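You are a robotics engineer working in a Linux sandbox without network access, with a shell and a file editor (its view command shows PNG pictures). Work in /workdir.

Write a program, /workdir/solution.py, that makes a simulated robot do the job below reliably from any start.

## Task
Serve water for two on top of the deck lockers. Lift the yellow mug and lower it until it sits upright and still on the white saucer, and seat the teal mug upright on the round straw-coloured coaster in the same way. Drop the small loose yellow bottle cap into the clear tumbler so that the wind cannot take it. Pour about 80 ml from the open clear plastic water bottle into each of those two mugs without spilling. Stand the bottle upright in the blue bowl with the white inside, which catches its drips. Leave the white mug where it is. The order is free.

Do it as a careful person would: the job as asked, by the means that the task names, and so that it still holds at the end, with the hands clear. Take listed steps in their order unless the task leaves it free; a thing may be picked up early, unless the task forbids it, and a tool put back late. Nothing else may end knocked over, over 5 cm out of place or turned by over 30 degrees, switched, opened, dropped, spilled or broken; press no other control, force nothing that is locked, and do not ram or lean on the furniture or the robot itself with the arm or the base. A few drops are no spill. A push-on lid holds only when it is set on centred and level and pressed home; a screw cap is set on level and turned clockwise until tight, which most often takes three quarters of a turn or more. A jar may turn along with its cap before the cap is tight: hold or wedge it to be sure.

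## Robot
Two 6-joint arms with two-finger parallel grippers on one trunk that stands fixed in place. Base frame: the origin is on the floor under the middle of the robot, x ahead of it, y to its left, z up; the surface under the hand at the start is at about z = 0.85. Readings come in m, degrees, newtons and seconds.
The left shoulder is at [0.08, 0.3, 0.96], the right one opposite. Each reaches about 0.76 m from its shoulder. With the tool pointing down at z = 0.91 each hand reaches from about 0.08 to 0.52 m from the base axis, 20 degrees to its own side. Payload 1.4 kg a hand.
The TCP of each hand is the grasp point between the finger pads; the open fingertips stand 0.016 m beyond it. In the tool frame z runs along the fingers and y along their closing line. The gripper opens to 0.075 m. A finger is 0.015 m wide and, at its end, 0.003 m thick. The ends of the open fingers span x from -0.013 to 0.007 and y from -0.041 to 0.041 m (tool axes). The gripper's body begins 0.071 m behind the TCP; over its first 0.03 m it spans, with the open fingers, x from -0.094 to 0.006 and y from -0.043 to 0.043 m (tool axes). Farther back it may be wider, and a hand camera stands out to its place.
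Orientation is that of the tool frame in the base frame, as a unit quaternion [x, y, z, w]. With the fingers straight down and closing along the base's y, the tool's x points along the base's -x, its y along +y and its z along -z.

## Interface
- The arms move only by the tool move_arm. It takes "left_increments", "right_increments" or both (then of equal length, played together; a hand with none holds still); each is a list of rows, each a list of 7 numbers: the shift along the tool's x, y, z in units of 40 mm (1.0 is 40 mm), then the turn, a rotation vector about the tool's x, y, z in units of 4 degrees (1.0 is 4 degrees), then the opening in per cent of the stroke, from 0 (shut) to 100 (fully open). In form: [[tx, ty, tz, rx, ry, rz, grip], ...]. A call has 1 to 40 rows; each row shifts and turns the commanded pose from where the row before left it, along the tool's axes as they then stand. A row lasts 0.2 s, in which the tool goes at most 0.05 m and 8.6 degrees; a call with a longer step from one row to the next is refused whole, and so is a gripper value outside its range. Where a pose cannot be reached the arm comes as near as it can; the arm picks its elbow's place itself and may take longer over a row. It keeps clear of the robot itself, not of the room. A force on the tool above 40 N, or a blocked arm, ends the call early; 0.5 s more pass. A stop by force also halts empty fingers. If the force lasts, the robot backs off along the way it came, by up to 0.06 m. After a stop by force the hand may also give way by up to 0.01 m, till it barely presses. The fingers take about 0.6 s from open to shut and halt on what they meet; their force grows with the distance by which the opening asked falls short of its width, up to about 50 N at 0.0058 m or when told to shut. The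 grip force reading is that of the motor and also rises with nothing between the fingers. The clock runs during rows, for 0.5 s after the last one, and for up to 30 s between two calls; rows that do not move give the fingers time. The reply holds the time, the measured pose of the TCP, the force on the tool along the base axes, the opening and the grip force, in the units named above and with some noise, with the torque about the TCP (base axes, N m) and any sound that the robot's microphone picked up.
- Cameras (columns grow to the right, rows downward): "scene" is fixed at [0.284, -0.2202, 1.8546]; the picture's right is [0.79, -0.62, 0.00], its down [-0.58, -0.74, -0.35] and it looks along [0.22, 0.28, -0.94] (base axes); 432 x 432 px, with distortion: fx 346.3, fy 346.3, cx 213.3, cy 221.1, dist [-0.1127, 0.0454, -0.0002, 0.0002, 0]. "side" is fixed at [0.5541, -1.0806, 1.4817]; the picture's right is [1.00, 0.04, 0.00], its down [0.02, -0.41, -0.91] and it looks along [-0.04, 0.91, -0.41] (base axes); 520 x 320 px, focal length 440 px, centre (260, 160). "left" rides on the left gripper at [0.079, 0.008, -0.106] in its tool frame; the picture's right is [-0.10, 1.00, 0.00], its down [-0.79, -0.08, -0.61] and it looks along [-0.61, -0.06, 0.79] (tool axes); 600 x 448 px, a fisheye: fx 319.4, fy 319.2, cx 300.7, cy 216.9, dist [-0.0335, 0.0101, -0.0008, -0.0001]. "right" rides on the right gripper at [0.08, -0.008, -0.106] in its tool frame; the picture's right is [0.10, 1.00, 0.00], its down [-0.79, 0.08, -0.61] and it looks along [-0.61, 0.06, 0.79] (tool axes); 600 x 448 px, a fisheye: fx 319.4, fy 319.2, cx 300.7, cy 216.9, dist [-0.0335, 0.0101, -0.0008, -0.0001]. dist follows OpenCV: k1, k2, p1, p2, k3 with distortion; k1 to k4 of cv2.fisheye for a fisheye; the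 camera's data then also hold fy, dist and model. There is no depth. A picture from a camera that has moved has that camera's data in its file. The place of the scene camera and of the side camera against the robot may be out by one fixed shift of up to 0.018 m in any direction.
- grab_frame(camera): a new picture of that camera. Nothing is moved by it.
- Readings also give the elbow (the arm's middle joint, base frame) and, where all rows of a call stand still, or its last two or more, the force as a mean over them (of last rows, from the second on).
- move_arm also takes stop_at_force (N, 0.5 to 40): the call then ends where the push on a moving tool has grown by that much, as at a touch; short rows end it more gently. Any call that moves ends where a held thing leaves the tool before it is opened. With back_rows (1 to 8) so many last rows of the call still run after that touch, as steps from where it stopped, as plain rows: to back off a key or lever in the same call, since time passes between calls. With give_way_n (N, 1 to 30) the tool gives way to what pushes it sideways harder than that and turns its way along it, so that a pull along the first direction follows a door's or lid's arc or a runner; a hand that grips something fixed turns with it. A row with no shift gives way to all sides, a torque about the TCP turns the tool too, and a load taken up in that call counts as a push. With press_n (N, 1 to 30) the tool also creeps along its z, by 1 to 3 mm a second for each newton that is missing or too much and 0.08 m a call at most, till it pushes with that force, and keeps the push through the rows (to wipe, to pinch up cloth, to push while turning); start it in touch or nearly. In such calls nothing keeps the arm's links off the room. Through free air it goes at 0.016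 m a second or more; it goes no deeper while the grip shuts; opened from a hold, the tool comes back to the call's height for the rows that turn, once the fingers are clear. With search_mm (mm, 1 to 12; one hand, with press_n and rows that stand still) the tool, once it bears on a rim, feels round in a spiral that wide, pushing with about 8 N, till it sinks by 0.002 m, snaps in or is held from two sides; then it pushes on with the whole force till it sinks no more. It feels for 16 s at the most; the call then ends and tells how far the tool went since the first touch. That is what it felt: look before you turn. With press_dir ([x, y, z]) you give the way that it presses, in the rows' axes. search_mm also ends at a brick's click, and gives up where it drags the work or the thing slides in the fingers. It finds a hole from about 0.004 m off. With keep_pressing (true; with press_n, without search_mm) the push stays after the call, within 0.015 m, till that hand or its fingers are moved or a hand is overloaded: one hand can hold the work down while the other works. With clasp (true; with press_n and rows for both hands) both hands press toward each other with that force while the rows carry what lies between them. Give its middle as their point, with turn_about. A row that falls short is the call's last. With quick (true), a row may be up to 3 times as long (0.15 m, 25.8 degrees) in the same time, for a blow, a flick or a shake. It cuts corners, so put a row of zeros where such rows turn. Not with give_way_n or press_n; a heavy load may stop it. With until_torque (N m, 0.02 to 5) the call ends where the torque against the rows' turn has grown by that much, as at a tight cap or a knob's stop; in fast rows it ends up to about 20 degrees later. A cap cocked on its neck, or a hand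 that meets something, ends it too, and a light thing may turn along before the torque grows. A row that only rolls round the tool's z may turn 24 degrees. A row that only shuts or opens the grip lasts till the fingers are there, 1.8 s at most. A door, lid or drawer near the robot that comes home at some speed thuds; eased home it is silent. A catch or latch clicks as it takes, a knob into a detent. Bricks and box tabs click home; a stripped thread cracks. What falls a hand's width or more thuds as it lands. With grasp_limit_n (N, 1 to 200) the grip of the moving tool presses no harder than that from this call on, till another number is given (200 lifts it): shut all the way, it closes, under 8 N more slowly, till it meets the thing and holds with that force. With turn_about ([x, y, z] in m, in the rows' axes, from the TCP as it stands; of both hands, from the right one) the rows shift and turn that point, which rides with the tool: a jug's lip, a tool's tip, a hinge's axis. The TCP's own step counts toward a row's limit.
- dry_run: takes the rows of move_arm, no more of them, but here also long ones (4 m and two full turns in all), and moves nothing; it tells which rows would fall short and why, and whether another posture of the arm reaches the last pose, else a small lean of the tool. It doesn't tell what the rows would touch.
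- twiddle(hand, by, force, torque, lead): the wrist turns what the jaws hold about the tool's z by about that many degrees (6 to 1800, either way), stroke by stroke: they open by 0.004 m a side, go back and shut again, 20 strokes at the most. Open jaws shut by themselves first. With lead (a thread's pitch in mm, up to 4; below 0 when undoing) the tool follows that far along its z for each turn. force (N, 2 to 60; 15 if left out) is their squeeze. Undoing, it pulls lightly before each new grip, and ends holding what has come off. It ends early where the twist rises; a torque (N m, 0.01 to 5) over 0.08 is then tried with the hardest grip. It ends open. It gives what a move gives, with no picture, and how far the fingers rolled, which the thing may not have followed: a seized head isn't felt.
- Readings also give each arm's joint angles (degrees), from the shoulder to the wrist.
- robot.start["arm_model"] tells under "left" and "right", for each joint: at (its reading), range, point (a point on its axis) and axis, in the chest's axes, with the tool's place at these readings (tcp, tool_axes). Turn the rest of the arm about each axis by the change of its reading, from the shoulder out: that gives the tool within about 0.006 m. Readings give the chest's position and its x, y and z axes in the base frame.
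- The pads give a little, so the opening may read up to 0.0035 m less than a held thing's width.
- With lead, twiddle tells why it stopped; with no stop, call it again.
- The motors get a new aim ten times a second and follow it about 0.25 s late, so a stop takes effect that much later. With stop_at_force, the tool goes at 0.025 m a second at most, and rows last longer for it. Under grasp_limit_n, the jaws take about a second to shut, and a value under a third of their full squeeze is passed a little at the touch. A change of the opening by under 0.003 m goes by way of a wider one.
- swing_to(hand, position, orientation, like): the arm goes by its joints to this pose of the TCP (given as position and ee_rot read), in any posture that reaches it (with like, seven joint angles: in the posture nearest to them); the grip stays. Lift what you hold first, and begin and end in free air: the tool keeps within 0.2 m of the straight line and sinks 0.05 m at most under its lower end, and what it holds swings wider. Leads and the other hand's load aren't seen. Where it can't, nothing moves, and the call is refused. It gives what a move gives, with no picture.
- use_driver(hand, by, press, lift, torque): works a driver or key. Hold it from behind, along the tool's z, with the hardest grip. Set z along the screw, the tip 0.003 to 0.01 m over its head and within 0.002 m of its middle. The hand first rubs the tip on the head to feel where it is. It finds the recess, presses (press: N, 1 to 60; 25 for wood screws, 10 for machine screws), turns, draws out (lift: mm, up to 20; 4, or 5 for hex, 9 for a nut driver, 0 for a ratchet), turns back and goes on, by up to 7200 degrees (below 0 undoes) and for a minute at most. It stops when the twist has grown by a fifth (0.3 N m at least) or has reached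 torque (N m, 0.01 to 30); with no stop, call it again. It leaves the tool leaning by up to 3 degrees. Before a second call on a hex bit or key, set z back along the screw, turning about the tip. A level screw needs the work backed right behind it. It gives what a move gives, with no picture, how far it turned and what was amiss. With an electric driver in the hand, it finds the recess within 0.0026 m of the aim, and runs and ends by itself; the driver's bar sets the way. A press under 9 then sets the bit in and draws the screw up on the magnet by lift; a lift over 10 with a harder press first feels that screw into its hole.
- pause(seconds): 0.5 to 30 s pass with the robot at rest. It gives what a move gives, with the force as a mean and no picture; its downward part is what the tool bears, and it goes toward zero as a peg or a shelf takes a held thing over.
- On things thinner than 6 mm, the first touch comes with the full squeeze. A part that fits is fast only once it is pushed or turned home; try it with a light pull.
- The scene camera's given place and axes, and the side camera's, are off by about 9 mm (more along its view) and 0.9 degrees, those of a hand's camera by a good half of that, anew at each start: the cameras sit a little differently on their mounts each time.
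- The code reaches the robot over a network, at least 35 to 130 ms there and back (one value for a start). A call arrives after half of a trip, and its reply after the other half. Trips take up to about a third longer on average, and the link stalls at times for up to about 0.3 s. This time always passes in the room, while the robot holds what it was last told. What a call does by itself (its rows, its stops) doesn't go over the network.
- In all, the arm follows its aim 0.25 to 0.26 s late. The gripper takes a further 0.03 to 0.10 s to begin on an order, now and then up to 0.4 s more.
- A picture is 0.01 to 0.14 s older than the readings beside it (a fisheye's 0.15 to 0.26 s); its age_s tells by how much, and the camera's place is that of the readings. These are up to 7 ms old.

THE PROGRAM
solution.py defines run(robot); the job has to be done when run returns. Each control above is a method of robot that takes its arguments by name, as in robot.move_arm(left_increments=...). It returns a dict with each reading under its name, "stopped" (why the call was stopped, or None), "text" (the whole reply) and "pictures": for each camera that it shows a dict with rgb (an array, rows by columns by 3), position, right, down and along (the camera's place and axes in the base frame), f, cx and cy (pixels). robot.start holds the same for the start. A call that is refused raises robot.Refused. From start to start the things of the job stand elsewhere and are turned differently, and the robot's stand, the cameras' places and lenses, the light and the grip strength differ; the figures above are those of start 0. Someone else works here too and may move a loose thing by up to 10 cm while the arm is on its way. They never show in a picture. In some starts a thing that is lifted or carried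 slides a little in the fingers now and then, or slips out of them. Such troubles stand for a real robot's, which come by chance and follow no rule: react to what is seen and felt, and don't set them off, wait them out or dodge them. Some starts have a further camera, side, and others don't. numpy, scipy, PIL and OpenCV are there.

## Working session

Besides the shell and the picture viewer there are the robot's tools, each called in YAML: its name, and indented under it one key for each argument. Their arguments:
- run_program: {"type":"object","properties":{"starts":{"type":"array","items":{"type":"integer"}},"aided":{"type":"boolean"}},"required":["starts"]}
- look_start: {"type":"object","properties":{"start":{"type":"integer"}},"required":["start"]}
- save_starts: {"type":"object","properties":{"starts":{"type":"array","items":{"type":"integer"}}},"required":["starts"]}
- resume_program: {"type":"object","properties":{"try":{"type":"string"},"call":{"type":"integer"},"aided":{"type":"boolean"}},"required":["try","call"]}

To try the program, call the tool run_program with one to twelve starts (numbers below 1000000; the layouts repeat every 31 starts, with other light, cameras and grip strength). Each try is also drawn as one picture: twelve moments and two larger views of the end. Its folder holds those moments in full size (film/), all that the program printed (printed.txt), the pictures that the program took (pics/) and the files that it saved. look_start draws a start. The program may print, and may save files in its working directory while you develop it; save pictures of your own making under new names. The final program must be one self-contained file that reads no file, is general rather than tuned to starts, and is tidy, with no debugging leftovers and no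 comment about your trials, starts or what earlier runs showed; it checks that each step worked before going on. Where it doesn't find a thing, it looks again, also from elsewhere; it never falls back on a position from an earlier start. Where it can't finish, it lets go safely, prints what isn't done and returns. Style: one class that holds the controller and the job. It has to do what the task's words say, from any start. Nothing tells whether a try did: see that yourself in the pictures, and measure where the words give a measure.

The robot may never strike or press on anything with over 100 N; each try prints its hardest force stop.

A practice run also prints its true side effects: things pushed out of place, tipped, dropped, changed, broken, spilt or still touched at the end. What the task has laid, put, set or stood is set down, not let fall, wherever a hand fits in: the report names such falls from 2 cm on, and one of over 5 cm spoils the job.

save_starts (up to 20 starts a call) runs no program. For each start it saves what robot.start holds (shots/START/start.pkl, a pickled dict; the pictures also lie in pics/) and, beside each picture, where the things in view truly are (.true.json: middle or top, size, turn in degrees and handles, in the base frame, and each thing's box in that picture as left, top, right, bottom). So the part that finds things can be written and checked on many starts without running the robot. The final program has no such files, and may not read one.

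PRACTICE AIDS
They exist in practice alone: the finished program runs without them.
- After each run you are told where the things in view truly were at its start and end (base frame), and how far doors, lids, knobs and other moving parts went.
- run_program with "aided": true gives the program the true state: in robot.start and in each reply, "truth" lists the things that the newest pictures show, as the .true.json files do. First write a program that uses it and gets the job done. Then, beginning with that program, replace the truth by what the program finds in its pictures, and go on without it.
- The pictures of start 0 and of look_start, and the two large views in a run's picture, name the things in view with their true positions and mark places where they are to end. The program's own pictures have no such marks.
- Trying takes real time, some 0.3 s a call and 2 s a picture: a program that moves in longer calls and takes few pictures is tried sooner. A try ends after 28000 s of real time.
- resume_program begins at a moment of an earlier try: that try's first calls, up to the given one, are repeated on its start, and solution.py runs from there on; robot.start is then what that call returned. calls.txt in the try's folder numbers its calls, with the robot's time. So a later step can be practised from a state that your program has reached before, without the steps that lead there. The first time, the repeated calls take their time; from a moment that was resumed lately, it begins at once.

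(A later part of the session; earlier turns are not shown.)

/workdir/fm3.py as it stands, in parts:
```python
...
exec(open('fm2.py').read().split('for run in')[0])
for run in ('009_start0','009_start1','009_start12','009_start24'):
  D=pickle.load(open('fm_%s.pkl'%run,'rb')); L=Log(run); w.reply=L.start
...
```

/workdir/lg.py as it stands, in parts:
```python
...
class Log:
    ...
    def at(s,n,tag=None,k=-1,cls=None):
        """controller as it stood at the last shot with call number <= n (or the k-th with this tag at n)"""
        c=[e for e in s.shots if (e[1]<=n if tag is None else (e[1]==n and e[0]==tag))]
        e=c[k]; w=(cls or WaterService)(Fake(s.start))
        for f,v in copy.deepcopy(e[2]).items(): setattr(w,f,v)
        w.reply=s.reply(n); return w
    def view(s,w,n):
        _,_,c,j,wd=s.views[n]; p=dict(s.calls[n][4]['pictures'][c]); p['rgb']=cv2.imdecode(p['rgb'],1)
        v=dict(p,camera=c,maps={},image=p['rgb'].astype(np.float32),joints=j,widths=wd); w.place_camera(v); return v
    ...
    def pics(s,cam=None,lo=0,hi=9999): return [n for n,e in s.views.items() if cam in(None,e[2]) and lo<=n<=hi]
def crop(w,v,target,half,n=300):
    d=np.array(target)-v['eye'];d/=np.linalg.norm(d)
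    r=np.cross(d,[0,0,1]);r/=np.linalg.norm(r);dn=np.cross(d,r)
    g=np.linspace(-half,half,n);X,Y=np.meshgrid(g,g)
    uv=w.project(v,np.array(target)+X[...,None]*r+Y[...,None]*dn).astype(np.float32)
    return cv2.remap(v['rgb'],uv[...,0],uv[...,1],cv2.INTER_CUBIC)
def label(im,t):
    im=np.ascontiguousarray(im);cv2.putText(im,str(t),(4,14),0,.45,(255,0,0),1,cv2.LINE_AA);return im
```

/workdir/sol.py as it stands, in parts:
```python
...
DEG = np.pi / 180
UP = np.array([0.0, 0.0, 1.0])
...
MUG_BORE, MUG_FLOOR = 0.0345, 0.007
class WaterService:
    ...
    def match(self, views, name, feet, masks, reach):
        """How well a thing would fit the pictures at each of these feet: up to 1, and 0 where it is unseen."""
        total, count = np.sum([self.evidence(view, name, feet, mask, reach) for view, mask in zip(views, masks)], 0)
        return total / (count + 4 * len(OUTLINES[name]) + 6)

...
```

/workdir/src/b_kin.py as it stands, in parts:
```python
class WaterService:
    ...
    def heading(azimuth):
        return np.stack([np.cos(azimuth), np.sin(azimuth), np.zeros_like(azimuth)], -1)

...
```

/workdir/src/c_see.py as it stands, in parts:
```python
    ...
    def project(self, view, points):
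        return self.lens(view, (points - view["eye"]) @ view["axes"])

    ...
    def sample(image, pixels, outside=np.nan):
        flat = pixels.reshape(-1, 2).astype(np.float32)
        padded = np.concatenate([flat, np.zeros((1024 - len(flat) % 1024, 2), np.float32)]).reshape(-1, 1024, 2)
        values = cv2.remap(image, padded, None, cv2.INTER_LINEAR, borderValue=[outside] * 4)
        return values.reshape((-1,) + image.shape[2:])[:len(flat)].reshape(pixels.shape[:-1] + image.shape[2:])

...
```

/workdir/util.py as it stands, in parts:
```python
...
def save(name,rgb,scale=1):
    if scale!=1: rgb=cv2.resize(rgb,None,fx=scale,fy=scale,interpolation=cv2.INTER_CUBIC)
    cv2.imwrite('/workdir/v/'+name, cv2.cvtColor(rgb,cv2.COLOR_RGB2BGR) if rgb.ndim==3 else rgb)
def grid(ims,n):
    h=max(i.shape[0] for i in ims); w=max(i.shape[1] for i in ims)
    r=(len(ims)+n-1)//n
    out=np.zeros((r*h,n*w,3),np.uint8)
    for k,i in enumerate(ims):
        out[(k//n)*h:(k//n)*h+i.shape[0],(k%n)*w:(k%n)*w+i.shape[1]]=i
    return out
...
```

```bash
cd /workdir && cat src/g_job.py
```

```text
    # ------------------------------------------------------------------ picking and placing

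    def goal_of(self, name):
        """Where the thing's foot is let go of; the cap is dropped from just inside the tumbler's rim."""
        seat, height = SEATS[name]
        if seat not in self.known:
            raise RuntimeError(f"the {seat} was not found")
        return self.foot(seat) + (0.08 if name == "cap" else height) * UP

    def seated(self, name):
        seat = SEATS[name][0]
        if name not in self.known or seat not in self.known:
            return name not in self.sought
        return bool(np.hypot(*(self.foot(name) - self.foot(seat))[:2]) < (0.03 if name == "cap" else 0.014))

    def close_in(self, hand, name, pose_now, cameras):
        """Goes to a pose that depends on where a thing is, looking on the way and on arrival."""
        self.travel(hand, pose_now(), short=0.1)
        self.look(hand, "scene")
        self.travel(hand, pose_now())
        for _ in range(4):
            views = self.look(*cameras)
            if name and not self.sees(views, name):
                raise RuntimeError(f"the {name} is not where it was")
            pose = pose_now()
            miss = np.linalg.norm((pose - self.true_pose(hand)) * SCALE)
            if miss < 0.03:
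                self.glide(hand, pose, 0.003)
            else:
                self.travel(hand, pose)
            if miss < 0.016:
                return
        raise RuntimeError(f"the {hand} hand does not come to rest")

    def pick(self, name, goal, plan=None):
        """Takes hold of a thing in a way that suits the goal too, and lifts it.  Gives the hand."""
        if self.holder(name):
            return self.holder(name)
        if name not in self.known:
            raise RuntimeError(f"the {name} was not found")
        plan = plan or self.plan_grasp(name, goal)
        if not plan:
            raise RuntimeError(f"no grasp suits the {name}")
        hand, grasp = plan[:2]
        opening, _, (least, most), force, weight = GRIPS[name]
        self.park(OTHER[hand])
        self.opening[hand] = opening
        self.close_in(hand, name, lambda: sum(self.grasp_poses(name, self.foot(name), grasp)), [hand])
        if self.contact_clearance(hand, name, self.foot(name), grasp, self.obstacles(skip=[name]), -0.003) < -0.004:
            raise RuntimeError(f"something is in the way of the {name}")
        self.beside[hand] = name
        pose, back = self.grasp_poses(name, self.foot(name), grasp)
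        self.glide(hand, pose + 0.5 * back, 0.003)
        self.look(hand)
        if np.linalg.norm(self.grasp_poses(name, self.foot(name), grasp)[0] - pose) > 0.012:
            raise RuntimeError(f"the {name} has moved")
        self.glide(hand, self.grasp_poses(name, self.foot(name), grasp)[0])
        self.grip(hand, 0.0, 7, grasp_limit_n=force)
        if not least < self.reply[hand + "_width"] < most:
            raise RuntimeError(f"the grasp missed the {name}")
        self.take_load(hand, name)
        self.lift(hand, weight + 0.0098 * (self.water.get(name, 0) - (name == "bottle") * sum(self.water.values())))
        return hand

    def lift(self, hand, weight):
        """Takes up the load's weight, raises it clear, and learns the true weight from the sag."""
        name, start = self.held[hand], self.as_pose(*self.true_frame(hand, self.wanted[hand]))
        foot = self.thing_frame(name)[0]
        shares = np.r_[0, 0, 0, np.linspace(0.15, 1, 6), 1]
        joints = self.joints_for(hand, start + np.outer(shares * self.hover_height(name, foot), np.r_[UP, 0, 0, 0]))[0]
        self.weight[hand] = weight
        self.play(hand, joints, weight * np.minimum(np.arange(1, 11) / 4, 1))
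        if name != "cap":
            sag = self.sag(hand, joints[-1])
            misses = joints[-1] + self.trim[hand] - self.read_joints(hand)
            self.weight[hand] += np.clip(misses @ sag / (sag @ sag), -1.5, 1.5)
            self.trim[hand] = np.zeros(6)
            self.play(hand, joints[[-1, -1]])
        self.look(hand)

    def place(self, hand, goal_now):
        """Sets the hand's load down upright at the goal, lets go, backs off and sees that it stands."""
        name, cameras = self.held[hand], [hand]

        def pose_at(rise):
            return self.carry_poses(self.load_frame(hand), goal_now() + rise * UP, azimuth)

        def hover():
            nonlocal azimuth
            azimuth, gap = self.plan_placing(hand, goal_now())
            if gap < -0.004:
                raise RuntimeError(f"there is no way to set the {name} down there")
            return pose_at(self.hover_height(name, goal_now()))

        azimuth = None
        if hover()[4] < 35 * DEG:
            cameras = [hand, "scene"] + self.watch_placing(hand, goal_now(), hover())
        else:
            self.park(OTHER[hand])
        self.close_in(hand, None, hover, cameras)
        if name == "cap":
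            self.glide(hand, pose_at(0), 0.003)
        else:
            self.glide(hand, pose_at(0.014), 0.003)
            self.look(*cameras)
            if np.linalg.norm((pose_at(0.014) - self.true_pose(hand)) * SCALE) > 0.02:
                self.lift(hand, self.weight[hand])
                raise RuntimeError(f"the {name} is not over its place")
            self.glide(hand, pose_at(0.008))
            self.lower(hand, pose_at(-0.002))
            if self.thing_frame(name)[0][2] > goal_now()[2] + 0.009:
                self.lift(hand, self.weight[hand])
                raise RuntimeError(f"the {name} came to rest too high")
        self.drop_load(hand)
        self.step_back(hand)
        if not self.sees(self.look(*dict.fromkeys(cameras + ["scene"])), name):
            raise RuntimeError(f"the {name} does not show where it was let go")

    def lower(self, hand, pose):
        """Comes down on the support and hands the load's weight over to it."""
        start = self.wanted[hand]
        joints = start + np.minimum(np.arange(1, 13) / 5, 1)[:, None] * (self.joints_for(hand, pose)[0] - start)
        weight, self.weight[hand] = self.weight[hand], 0.0
        self.play(hand, joints, weight * np.clip(np.arange(9, -3, -1) / 6, 0, 1))
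        self.weight[hand] = weight

    def step_back(self, hand):
        """Opens the fingers and draws them off the thing that they were round."""
        name, self.beside[hand] = self.beside[hand], None
        self.wanted[hand], self.trim[hand] = self.read_joints(hand), np.zeros(6)
        self.grip(hand, GRIPS[name].opening if name != "cap" else max(self.opening[hand], 0.039), 5)
        pose = self.true_pose(hand)
        self.follow(hand, np.array([pose, pose + self.grasp_poses(name, pose[:3], pose[3:])[1]]), 0.05)

    def watch_placing(self, hand, goal, pose):
        """Brings the other hand's camera to bear on the goal, if it can.  Gives the cameras that then see it."""
        other = OTHER[hand]
        poses = np.linspace(self.true_pose(hand), pose, 4)
        arm = self.arm_spheres(hand, poses, self.own_spheres(hand))[0]
        for elevations, distance in (((30, 42, 55), 0.3), ((20, 32, 45), 0.42)):
            watch = self.plan_view(other, goal + 0.09 * UP, elevations, distance, arm, self.obstacles(), 0.03)
            if watch is not None and not self.held[other]:
                self.travel(other, watch)
                return [other]
        self.park(other)
        return []

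    def seat(self, name, plan=None):
        """Brings a thing to where it is to end."""
        hand = self.holder(name)
        if hand and self.plan_placing(hand, self.goal_of(name))[1] < -0.002:
            self.set_aside(hand)
        if not self.seated(name):
            self.place(self.pick(name, self.goal_of(name), plan), lambda: self.goal_of(name))
        if not self.seated(name):
            raise RuntimeError(f"the {name} is not in its place")
        if name == "cap" and name in self.sought:
            self.sought.remove(name)
            self.forget(name)

    def set_aside(self, hand):
        """Puts the hand's load down on the nearest free spot."""
        name = self.held[hand]
        for spot in self.free_spots(name, self.thing_frame(name)[0])[:40]:
            if self.plan_placing(hand, spot)[1] > 0.004:
                return self.place(hand, lambda: spot)
        raise RuntimeError(f"there is no free spot for the {name}")

    # ------------------------------------------------------------------ pouring

    def prepare(self, name):
        """Brings an empty mug to where the bottle can be poured into it: its seat if that will do."""
        if self.water[name] > SERVING - 12:
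            return
        if self.holder(name):
            self.set_aside(self.holder(name))
        if name not in self.known:
            raise RuntimeError(f"the {name} was not found")
        spots = self.free_spots(name, np.array([0.55, 0.05, TOP]))[:25]
        choices = [(self.goal_of(name), 0.05), (self.foot(name), 0)] + [(spot, 0.05) for spot in spots[:8]]
        for spot, peak in choices[self.seated(name):] + [(spot, 1) for spot in [self.goal_of(name), *spots]]:
            room = self.pourable(name, spot, 0.012 if peak == 0 else 0.016)
            plan = room is not None and peak and self.plan_grasp(name, spot)
            if room is not None and (not peak or plan and plan.peak < peak):
                self.pour_room[name] = room
                if plan and spot[2] > TOP + 0.002:
                    self.seat(name, plan)
                elif plan:
                    self.place(self.pick(name, spot, plan), lambda: spot)
                return
        raise RuntimeError(f"there is no place to fill the {name}")

    def pourable(self, name, spot, margin):
        """The room that a pour would take with the mug at this spot; None if it or the other mug's can't be made."""
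        body = np.array([[spot[0], spot[1], 0.05, spot[2] + 0.09]]), np.zeros((0, 4))
        for other, room in self.pour_room.items():
            if other != name and self.water[other] < SERVING - 12 and self.gaps(room, body) < 0.005:
                return None
        pose = self.grasp_poses("bottle", np.zeros(3), np.array([0, GRIPS["bottle"].pitches[1] * DEG, 0]))[0]
        plan = self.plan_pour(name, spot, (-pose[:3] @ self.axes(pose), self.axes(pose).T), margin)
        return plan and plan[2]

    def measure(self, view, name):
        """Millilitres in a mug, from where its far wall turns bluer."""
        foot, heights = self.foot(name), np.arange(-0.002, 0.07, 0.0005)
        away = np.arctan2(*(foot - view["eye"])[1::-1]) + np.linspace(-45, 45, 31) * DEG
        points = foot + MUG_BORE * self.heading(away)[:, None] + heights[:, None] * UP
        rays = view["eye"] - points
        crossings = points + rays * (0.088 - heights[:, None]) / rays[..., 2:] - foot
        colours = self.sample(cv2.GaussianBlur(view["image"], (0, 0), 0.8), self.project(view, points), 0) + 4
        blue = np.log(colours[..., 2] / colours[..., 0])
        shows = np.hypot(crossings[..., 0], crossings[..., 1]) < MUG_BORE - 0.002
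        steps = np.median(np.where(shows[:, :-12], blue[:, :-12] - blue[:, 12:], 0), axis=0)
        if steps.max() < 0.04:
            return 0.0
        weights = np.maximum(steps - 0.6 * steps.max(), 0) * (np.abs(np.arange(len(steps)) - steps.argmax()) < 10)
        return max(0.0, (heights[6:-6] @ weights / weights.sum() - MUG_FLOOR) * np.pi * MUG_BORE ** 2 * 1e6)

    def tilt(self, name, pour, tilts):
        """Tilts the bottle through these angles, one a row, with its lip on the way to or over the mug."""
        poses = self.pour_poses(self.load_frame("right"), self.foot(name), pour, np.array(tilts))
        joints, room = self.joints_for("right", poses)
        if room.min() < -3 * DEG:
            raise RuntimeError("the pour is out of reach")
        self.play("right", joints)

    def fill(self, name):
        """Pours a serving into a mug while the left hand's camera watches the water rise."""
        if self.water[name] > SERVING - 12:
            return
        if name not in self.known:
            raise RuntimeError(f"the {name} was not found")
        self.pick("bottle", self.goal_of("bottle"))
        plans = (self.plan_pour(name, self.foot(name), self.load_frame("right"), k) for k in (0.01, 0.007, 0.004, 0.003))
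        plan = next(filter(None, plans), None)
        if not plan:
            raise RuntimeError(f"the bottle does not reach the {name}")
        pour, watch, _ = plan

        def upright():
            return self.pour_poses(self.load_frame("right"), self.foot(name), pour, np.zeros(1))[0]

        planned = self.foot(name)
        self.opening["left"] = STROKE
        self.park("left")
        self.travel("right", upright(), short=0.1)
        self.look("scene", "right")
        self.travel("right", upright())
        self.settle("right", 0.004)
        self.travel("left", watch)
        views = self.look("left", "right")
        if np.linalg.norm(self.foot(name) - planned) > 0.025 or not self.sees(views[:1], name):
            raise RuntimeError(f"the {name} has moved")
        self.tilt(name, pour, DRY_TILT * np.sin(np.linspace(0.03, 1, 24) * np.pi / 2) ** 2)
        try:
            self.pour(name, pour)
        finally:
            if self.held["right"]:
                self.tilt(name, pour, DRY_TILT * np.cos(np.linspace(0, 1, 20) * np.pi / 2) ** 2)
        if self.water[name] < SERVING - 12:
            raise RuntimeError(f"the {name} holds too little")

    def pour(self, name, pour):
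        planned = self.foot(name)
        for _ in range(2):
            self.settle("right")
            views = self.look("right", "left")
            if np.linalg.norm(self.foot(name) - planned) > 0.015 or not self.sees(views[1:], name):
                raise RuntimeError(f"the {name} has moved")
            self.tilt(name, pour, [DRY_TILT] * 3)
        self.settle("right")
        for _ in range(3):
            self.trickle(name, pour)
            self.tilt(name, pour, [DRY_TILT] * 6)
            before, self.water[name] = self.water[name], self.measure(self.look("left")[0], name)
            self.weight["right"] -= 0.0098 * (self.water[name] - before)
            if self.water[name] > SERVING - 7:
                break

    def trickle(self, name, pour):
        """Tilts on by small steps, and back when the serving is about to be reached."""
        tilt = max(DRY_TILT + 4 * DEG, self.onset - 4 * DEG)
        self.tilt(name, pour, np.r_[np.linspace(DRY_TILT, tilt, 8), tilt, tilt])
        start = volume = self.water[name]
        clock, rate = self.reply["t"], 0.0
        while tilt < 100 * DEG and volume + 1.6 * rate < SERVING:
            if rate < np.clip((SERVING - volume) / 4, 3, 9):
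                tilt += (1.0 if volume < start + 8 else 0.6) * DEG
            else:
                tilt += 0.05 * DEG
            self.tilt(name, pour, [tilt] * 2)
            view = self.snap("left")
            self.age(view)
            self.fit(view, [name, "bottle"], self.state.copy())
            level = max(volume, self.measure(view, name))
            rate = 0.4 * rate + 0.6 * min((level - volume) / (self.reply["t"] - clock), 20)
            volume, clock = level, self.reply["t"]
        self.onset = tilt
        wait = int(np.clip(((SERVING - volume) / max(rate, 1) - 0.8) / 0.2, 0, 4))
        self.tilt(name, pour, np.r_[[tilt] * wait, np.linspace(tilt, DRY_TILT, 6)[1:]])

    # ------------------------------------------------------------------ the job

    def wake(self):
        """Backs the hands away from the lockers and finds how their cameras sit."""
        for hand in SIDE:
            self.sweep(hand, self.polar(hand, 0, 0.22, 0.97, 90))
            for azimuth in (20, 35, 50):
                self.sweep(hand, self.polar(hand, azimuth, 0.38, 1.12, -3, yaw=-20))
                if self.calibrate_mount(self.snap(hand)):
                    break
            self.sweep(hand, self.polar(hand, *PARKED))

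    def survey(self):
        """Finds the things in the fixed cameras' pictures and in those of the hands, from place after place."""
        views = [self.snap(camera) for camera in self.fixed]
        for name in PLAIN:
            if name in self.sought and name not in self.known + self.loads():
                self.locate(name, views[:1], least=0.36)
        for view in views:
            self.absorb(view)
        for lookouts in LOOKOUTS:
            for hand in SIDE:
                if hand in lookouts and not self.held[hand]:
                    self.tried(self.travel, hand, self.polar(hand, *lookouts[hand]))
            pictures = self.look(*SIDE)[:2] + views
            for view in pictures:
                self.place_camera(view)
            for name in self.sought:
                if not self.holder(name) and not (name in self.known and self.sees(pictures, name)):
                    self.forget(name)
                    self.locate(name, pictures)
            for name in set(MUGS) & set(self.known):
                for view in pictures:
                    self.vote_handle(view, name)
            if len(self.known + self.loads()) == len(self.sought):
                break
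            for hand in SIDE:
                self.park(hand)

    def recover(self):
        """Clears the view after a mishap and looks at everything anew."""
        for hand in SIDE:
            if self.beside[hand] and not self.held[hand]:
                self.step_back(hand)
                self.look(hand, "scene")
        for hand in SIDE:
            self.tried(self.park, hand)
        self.survey()

    def tried(self, step, *arguments):
        """Runs a step and tells whether it went well."""
        try:
            step(*arguments)
        except (RuntimeError, self.robot.Refused) as trouble:
            print(f"{self.reply['t']:.0f} s: {trouble}")
            return False
        return True

    def attempt(self, step, *arguments):
        """Tries a step a few times, with a fresh look at everything in between."""
        for _ in range(3):
            if self.tried(step, *arguments):
                return
            self.tried(self.recover)

    def undone(self):
        return ([f"the {name} is not on or in the {seat}" for name, (seat, _) in SEATS.items() if not self.seated(name)]
                + [f"the {name} holds {volume:.0f} ml" for name, volume in self.water.items()
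                   if abs(volume - SERVING) > 12])

    def serve(self):
        self.tried(self.wake)
        self.attempt(self.survey)
        for _ in range(2):
            self.attempt(self.seat, "cap")
            for step in (self.prepare, self.fill):
                for name in self.water:
                    self.attempt(step, name)
            for name in ("bottle", "teal mug", "yellow mug"):
                self.attempt(self.seat, name)
            for hand in SIDE:
                if self.held[hand]:
                    self.attempt(self.set_aside, hand)
                self.attempt(self.park, hand)
            self.look(*self.fixed)
            if not self.undone():
                break
        print("Not done: " + "; ".join(self.undone()) if self.undone() else "Water is served.")


def run(robot):
    WaterService(robot).serve()
```

```bash
cd /workdir && cat dbg.py dry.py dryall.sh mk.py ed.py
```

```text
import pickle, time, traceback, copy
LIMIT = 750
np.set_printoptions(precision=1, suppress=True, linewidth=220)
class Proxy:
    def __init__(s, robot): s.r = robot; s.start = robot.start; s.Refused = robot.Refused; s.log = []; s.n = 0; s.truth = []; s.t = 0
    def call(s, name, **k):
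        if s.t > LIMIT: raise KeyboardInterrupt
        r = getattr(s.r, name)(**k); s.n += 1; s.t = r.get('t', s.t)
        c = dict(r)
        if r.get('pictures'):
            c['pictures'] = {n: dict(p, rgb=cv2.imencode('.png', p['rgb'])[1]) for n, p in r['pictures'].items()}
            s.truth = r.get('truth', [])
        s.log.append(('call', s.n, name, k, c)); return r
    def move_arm(s, **k): return s.call('move_arm', **k)
    def swing_to(s, **k): return s.call('swing_to', **k)
    def grab_frame(s, **k): return s.call('grab_frame', **k)
    def pause(s, **k): return s.call('pause', **k)
FIELDS = 'state covariance known handle votes mount seen_at held water weight opening trim wanted command load_centre onset sought beside pour_room'.split()
class Dbg(WaterService):
    depth = 0
    def say(s, *a):
        s.out.write('%3d %5.1f ' % (s.robot.n, s.reply['t']) + ' ' * s.depth + ' '.join(map(str, a)) + '\n'); s.out.flush()
    def shot(s, tag):
        s.robot.log.append((tag, s.robot.n, copy.deepcopy({f: getattr(s, f) for f in FIELDS if hasattr(s, f)})))
    def snap(s, c):
        v = super().snap(c); s.robot.log.append(('view', s.robot.n, c, v['joints'], v['widths'])); return v
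    def look(s, *c):
        s.shot('before'); V = super().look(*c); s.shot('after')
        for v in V:
            s.say('look', v['camera'], ' '.join('%s%d' % (n[:3], 100 * a) for n in s.known + s.loads() if (a := s.agreement([v], n)) is not None))
        for h, n in s.held.items():
            if n:
                f, A = s.thing_frame(n); c = f + A[:, 2] * BODIES[n][-1][1] / 2
                T = [(np.linalg.norm(t['centre'] - c), t) for t in s.robot.truth if 'tilt' in t]
                t = min(T, key=lambda x: x[0])[1] if T else None
                lf, lA = s.load_frame(h)
                s.say('  load', n, 'foot', (f - TOP * UP) * 1000, 'tilt', np.degrees(A[:2, 2]), 'inhand', lf * 1000, np.degrees(lA[:, 2]), 'W %.1f w %.1f' % (s.weight[h], s.reply[h + '_width'] * 1000), t and ('TRUE', t['name'], t['centre'], 'tilt', t['tilt'], t['foot_top_z'], 'mid', (c * 1000)))
        return V
    def locate(s, name, *a, **k):
        old = s.foot(name); r = super().locate(name, *a, **k); s.say('locate', name, r, old * 1000, s.foot(name) * 1000); return r
    def settle(s, h, *a):
        n = s.robot.n; e = lambda: (s.reading(h)[0] - s.forward(h, s.wanted[h])[0]) * 1000
        e0 = e(); super().settle(h, *a); s.say('settle', h, e0, '->', e(), s.robot.n - n, 'trim', np.degrees(s.trim[h]))
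    def measure(s, v, n):
        s.shot('measure'); r = super().measure(v, n); s.say('measure', n, '%.1f' % r, 'tilt %.1f' % np.degrees(np.arccos(s.thing_frame('bottle')[1][2, 2])), [t['tilt'] for t in s.robot.truth if 'bottle' in t['name']]); return r
def traced(name):
    def f(s, *a, **k):
        show = lambda x: x if isinstance(x, (str, float, int, type(None))) else (np.r_[x[:3] * 1000, np.degrees(x[3:])] if np.shape(x) == (6,) else x * 1000) if isinstance(x, np.ndarray) and x.size < 7 else '.'
        s.say(name, *map(show, a)); s.shot(name); s.depth += 1
        try: r = getattr(WaterService, name)(s, *a, **k)
        except Exception as e: s.say('!!', repr(e)); raise
        finally: s.depth -= 1
        if name.startswith('plan') or name == 'calibrate_mount': s.say('  ->', r if not isinstance(r, tuple) else [np.degrees(x) if np.shape(x) == (3,) else show(x) for x in r])
        if name in ('grip', 'lower'): s.say('  -> width', s.reply[a[0] + '_width'], s.reply[a[0] + '_gripper_force'], 'err', (s.reading(a[0])[0] - s.forward(a[0], s.wanted[a[0]])[0]) * 1000, s.held[a[0]] and (s.thing_frame(s.held[a[0]])[0] - TOP * UP) * 1000)
        if name in ('survey', 'seat'): s.say('  things', *['%s %s' % (n[:3], s.foot(n)[:2] * 1000) for n in s.known])
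        return r
    setattr(Dbg, name, f)
for _n in 'seat pick place prepare fill trickle recover survey travel grip lower step_back lift plan_grasp plan_pour plan_placing set_aside calibrate_mount refit_load'.split(): traced(_n)
def run(robot):
    p = Proxy(robot); w = Dbg(p); w.out = open('log.txt', 'w')
    try: w.serve()
    except KeyboardInterrupt: print('LIMIT')
    except Exception: traceback.print_exc()
    finally:
        w.shot('end'); pickle.dump((robot.start, p.log), open('log.pkl', 'wb'))
"""kinematic dry test of the planner on all layouts"""
import sys,time,traceback
from off import *
class Kin:
    class Refused(Exception): pass
    def __init__(s,start): s.start=start;s.r=dict(start);s.t=0;s.rows=0
    def move_arm(s,**k):
        for h in SIDE:
            if h+'_increments' in k:
                p=np.array(s.r[h+'_position']);R=Rotation.from_quat(s.r[h+'_ee_rot'])
                for row in k[h+'_increments']:
                    assert np.linalg.norm(row[:3])*.04<.05 and np.linalg.norm(row[3:6])*4<8.6
                    p=p+R.apply(np.array(row[:3])*.04);R=R*Rotation.from_rotvec(np.radians(row[3:6])*4);s.t+=.2
                s.t+=.6;wd=row[6]*.00075
                if wd==0: wd={200:.006,15:.029,45:.06}[s.lim[h] if 'grasp_limit_n' not in k else k['grasp_limit_n']]
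                if 'grasp_limit_n' in k:s.lim[h]=k['grasp_limit_n']
                s.r=dict(s.r,**{h+'_position':p,h+'_ee_rot':R.as_quat(),h+'_width':wd,'t':s.t,'stopped':None,'text':''})
        return s.r
    lim={}
def why(w,hand,p):
    S,room=w.arm_spheres(hand,p,w.own_spheres(hand));ob=w.obstacles(hand)
    g=w.gaps(S[:,None],ob);i=g.argmin();g2=w.gaps(S[:,None],w.obstacles())
    print('   ',p[:3]*1000,np.degrees(p[3:]),'room %.1f'%np.degrees(room),np.degrees(w.joints_for(hand,p)[0]),'gap',i,S[i]*1000,'%.1f'%(g[i]*1000),'w/o arm %.1f'%(g2.min()*1000))
class Dry(WaterService):
    def sag(s,h,j): return 0*j+1e-9
    def snap(s,c): return {'camera':c}
    def calibrate_mount(s,v): return True
    def look(s,*c): return [{}]*len(c)
    def agreement(s,v,n): return 1
    def age(s,v): pass
    def survey(s):
        if not s.known:
            for n in s.W: s.put(n,s.W[n])
            s.handle=dict(s.Y)
        for h in SIDE:
            if not s.held[h]: s.travel(h,s.polar(h,*LOOKOUTS[0][h]))
    def trickle(s,n,p): s.tilt(n,p,np.radians([70,80,90]))
    def measure(s,v,n): return 80
    def pick(s,n,g,*a):
        if s.holder(n): return s.holder(n)
        h=super().pick(n,g,*a);p=s.true_pose(h);s.log.append(f'{n[:3]}:{h[0]} p{np.degrees(p[4]):.0f}');return h
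    def place(s,h,g):
        n=s.held[h];super().place(h,g)
        if not s.seated(n): s.log.append('@%.2f,%.2f'%tuple(s.foot(n)[:2]))
    def travel(s,h,g,short=0.):
        s.real=True
        try: super().travel(h,g,short)
        except RuntimeError:
            import inspect
            print('   in',[f.function for f in inspect.stack()[1:4]],s.held);why(s,h,s.true_pose(h));why(s,h,g);raise
        finally: s.real=False
    real=False
    def route(s,h,*a):
        P=super().route(h,*a)
        if s.real and P is not None:
            G=s.clearance(h,P,s.own_spheres(h),s.obstacles(h));s.gap=min(s.gap,G[20:60].min())
            if s.held[h] not in(None,'cap'):
                z=(P[:,:3]+s.axes(P)@s.load_frame(h)[0])[:,2].max()-TOP
                if z>(.105 if s.held[h]=='bottle' else .06): s.log.append('^%.0f'%(z*1000))
        return P
    def plan_pour(s,n,f,l,m):
        r=super().plan_pour(n,f,l,m)
        if m<.01 and r: s.log.append('pour(%.0f,%.0f,%.0fmm)'%(np.degrees(r[0][0]-s.bearing('right',f)),np.degrees(r[0][1]-r[0][0])-90,r[0][2]*1000))
        return r
def perturb(w,i):
    g=np.random.default_rng(i)
    for h in SIDE: w.state[w.slot[h]]=w.spread[w.slot[h]]*g.standard_normal(15).clip(-2,2)*np.r_[[.9]*6,[0]*6,[.3]*3]
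    if i>=62:
        n=g.choice(list(w.W))
        for _ in range(200):
            a=g.uniform(0,6.3);p=w.W[n]+g.uniform(.04,.1)*np.array([np.cos(a),np.sin(a),0])
            if .4<p[0]<.75 and min(np.hypot(p[0]-.06,abs(p[1])-.3),9)<.72 and all(np.hypot(*(p-q)[:2])>BODIES[n][0][0]+BODIES[o][0][0]+.025 for o,q in w.W.items() if o!=n): w.W[n]=p;print('moved',n,end=' ');break
if __name__=='__main__':
  for i in map(int,sys.argv[1:]):
    w=Dry(Kin(load(i%31)));w.W,w.Y=layout(i);perturb(w,i);w.log=[];w.gap=1;w.high=0;t0=time.time()
    try: w.serve()
    except Exception: traceback.print_exc()
    print(i,' '.join(w.log),'gap %.0f'%(w.gap*1000),'sim %.0f cpu %.0f'%(w.robot.t,time.time()-t0),flush=True)
export OMP_NUM_THREADS=1; cd /workdir; python mk.py
timeout 560 python dry.py $(seq $1 2 $2) > d0.txt 2>&1 &
timeout 560 python dry.py $(seq $(($1+1)) 2 $2) > d1.txt 2>&1; wait
cat d0.txt d1.txt | grep -v "Water is served" | sed 's/cap:l p[0-9]* //;s/pour(/(/g;s/bot:r //' | cut -c1-150 | head -${3:-45}
import sys,glob
src=''.join(open(f).read() for f in sorted(glob.glob('/workdir/src/[a-y]_*.py')))
open('/workdir/sol.py','w').write(src)
if len(sys.argv)>1:
    open('/workdir/solution.py','w').write(src+''.join(open(f).read() for f in sys.argv[1:] if f!='clean'))
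def rep(f,*pairs):
    p='/workdir/src/'+f if '/' not in f else f;s=open(p).read()
    for a,b in zip(pairs[::2],pairs[1::2]):
        assert s.count(a)==1,(f,s.count(a),a[:80]);s=s.replace(a,b)
    open(p,'w').write(s)
def fn(f,name,new):
    """replace a whole method (or delete it with new='')"""
    import re
    p='/workdir/src/'+f;s=open(p).read()
    m=re.search(r'(    @staticmethod\n)?    def %s\(.*?\n(?=\n    (def |@|# ---)|\n\ndef |\n?\Z)'%name,s,re.S)
    assert m,name
    s=s[:m.start()]+(new.strip('\n')+'\n' if new else '')+s[m.end()+(0 if new else 1):]
    open(p,'w').write(s)
```

```bash
cd /workdir && cat lg.py && ls runs | tail -5 && ls runs/009_start0 && python - <<'E'
from lg import *
import collections,re
for r in ('009_start0','009_start1'):
    L=Log(r)
    c=collections.Counter()
    for e in L.log:
        if e[0]=='call':
            t=e[4].get('text','')
            for line in t.split('\n'):
                c[re.sub(r'[-\d.]+','#',line)[:90]]+=1
    print(r); 
    for k,v in c.most_common(60): 
        if not re.match(r'(left|right)_',k): print(v,k)
E
```

```text
"""offline loader for dbg logs"""
import pickle,copy,numpy as np,cv2,glob,sys
import sol
from sol import *
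from util import save,grid,virt
from off import draw,named
np.set_printoptions(precision=1,suppress=True,linewidth=200)
class Fake:
    Refused=KeyError
    def __init__(s,start): s.start=start;s.next=None
    def grab_frame(s,camera): return s.next
class Log:
    def __init__(s,run):
        if not run.startswith('/'): run=sorted(glob.glob(f'/workdir/runs/{run}'))[-1]
        s.start,s.log=pickle.load(open(run+'/log.pkl','rb'))
        s.calls={e[1]:e for e in s.log if e[0]=='call'}
        s.views={e[1]:e for e in s.log if e[0]=='view'}
        s.shots=[e for e in s.log if e[0] not in('call','view')]
    def reply(s,n):
        while n>0 and 'left_position' not in s.calls[n][4]: n-=1
        return s.calls[n][4] if n else s.start
    def at(s,n,tag=None,k=-1,cls=None):
        """controller as it stood at the last shot with call number <= n (or the k-th with this tag at n)"""
        c=[e for e in s.shots if (e[1]<=n if tag is None else (e[1]==n and e[0]==tag))]
        e=c[k]; w=(cls or WaterService)(Fake(s.start))
        for f,v in copy.deepcopy(e[2]).items(): setattr(w,f,v)
        w.reply=s.reply(n); return w
    def view(s,w,n):
        _,_,c,j,wd=s.views[n]; p=dict(s.calls[n][4]['pictures'][c]); p['rgb']=cv2.imdecode(p['rgb'],1)
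        v=dict(p,camera=c,maps={},image=p['rgb'].astype(np.float32),joints=j,widths=wd); w.place_camera(v); return v
    def truth(s,n): return s.calls[n][4].get('truth',[])
    def pics(s,cam=None,lo=0,hi=9999): return [n for n,e in s.views.items() if cam in(None,e[2]) and lo<=n<=hi]
def crop(w,v,target,half,n=300):
    d=np.array(target)-v['eye'];d/=np.linalg.norm(d)
    r=np.cross(d,[0,0,1]);r/=np.linalg.norm(r);dn=np.cross(d,r)
    g=np.linspace(-half,half,n);X,Y=np.meshgrid(g,g)
    uv=w.project(v,np.array(target)+X[...,None]*r+Y[...,None]*dn).astype(np.float32)
    return cv2.remap(v['rgb'],uv[...,0],uv[...,1],cv2.INTER_CUBIC)
def label(im,t):
    im=np.ascontiguousarray(im);cv2.putText(im,str(t),(4,14),0,.45,(255,0,0),1,cv2.LINE_AA);return im
008_start2
009_start0
009_start1
009_start12
009_start24
calls.txt
film
film.png
log.pkl
log.txt
pics
printed.txt
solution.py
009_start0
274 t: #
274 chest position: [#, #, #]
274 chest axes: [[#, #, #], [#, #, #], [#, #, #]]
272 taken
183 right joints allow a turn about the tool's z of: [#, #]
91 left joints allow a turn about the tool's z of: [#, #]
009_start1
256 t: #
256 chest position: [#, #, #]
256 chest axes: [[#, #, #], [#, #, #], [#, #, #]]
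232 taken
178 right joints allow a turn about the tool's z of: [#, #]
78 left joints allow a turn about the tool's z of: [#, #]
```

```bash
cd /workdir && grep -h -B3 "measure" runs/009_start*/log.txt | grep -A3 "look left" | grep measure | head -30; cat runs/009_start0/printed.txt | head -20; cat > t12.py <<'E'
from lg import *
def prof(w,view,name):
    foot, heights = w.foot(name), np.arange(-0.002, 0.084, 0.0005)
    away = np.arctan2(*(foot - view["eye"])[1::-1]) + np.linspace(-45, 45, 31) * DEG
    points = foot + MUG_BORE * w.heading(away)[:, None] + heights[:, None] * UP
    rays = view["eye"] - points
    crossings = points + rays * (0.088 - heights[:, None]) / rays[..., 2:] - foot
    colours = w.sample(cv2.GaussianBlur(view["image"], (0, 0), 0.8), w.project(view, points), 0) + 4
    blue = np.log(colours[..., 2] / colours[..., 0])
    shows = np.hypot(crossings[..., 0], crossings[..., 1]) < MUG_BORE - 0.002
    steps = np.median(np.where(shows[:, :-6], blue[:, :-6] - blue[:, 6:], 0), axis=0)
    return heights[3:-3],steps,colours-4
ims=[]
for r in sorted(glob.glob('runs/00[89]_start*')):
    try: L=Log(r[5:])
    except Exception as e: continue
    tags=[(e[0],e[1]) for e in L.shots]
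    for i,(t,n) in enumerate(tags):
        if t=='measure' and tags[i-1]==('after',n):
            try: w=L.at(n,'measure')
            except Exception: continue
            m=max(L.pics('left',n-3,n)); v=L.view(w,m)
            name=min(('teal mug','yellow mug'),key=lambda k:np.linalg.norm(w.project(v,w.foot(k)+.07*UP)-[300,330]))
            h,s,c=prof(w,v,name)
            pk=[(round(h[k]*1000,1),round(float(s[k]),2)) for k in range(1,len(s)-1) if s[k]>.025 and s[k]==s[max(0,k-6):k+7].max()]
            print(r[5:],n,name,[(float(a),b) for a,b in pk])
            ims.append(label(crop(w,v,w.foot(name)+.06*UP,.06,200),f'{r[5:8]}_{r[14:]} {n}'))
save('a.png',grid(ims[:18],6))
E
python t12.py 2>&1 | tail -30
```

```text
326 422.9  measure teal mug 86.8 tilt 64.8 [64]
379 490.1  measure yellow mug 80.2 tilt 67.7 [68]
162 237.7  measure teal mug 77.3 tilt 66.7 [65]
212 302.1  measure yellow mug 71.3 tilt 67.1 [65]
224 314.1  measure yellow mug 76.4 tilt 66.9 [65]
387 589.0  measure yellow mug 85.4 tilt 66.8 [67]
110 s: there is no way to set the teal mug down there
174 s: there is no way to set the teal mug down there
527 s: the right hand does not come to rest
570 s: the right hand does not come to rest
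612 s: the right hand does not come to rest
647 s: there is no way to set the yellow mug down there
675 s: there is no way to set the yellow mug down there
675 s: the left arm has no free way
716 s: the left hand does not come to rest
LIMIT
008_start0 229 teal mug [(11.0, 0.04), (25.5, 0.14)]
009_start0 326 teal mug [(30.0, 0.09), (77.5, 0.1)]
009_start0 379 yellow mug [(28.5, 0.11)]
009_start1 162 yellow mug []
009_start1 212 yellow mug [(26.0, 0.13)]
009_start1 224 yellow mug [(27.0, 0.14)]
009_start12 328 teal mug [(30.0, 0.15), (81.5, 0.17)]
009_start12 387 teal mug [(79.0, 0.13)]
```

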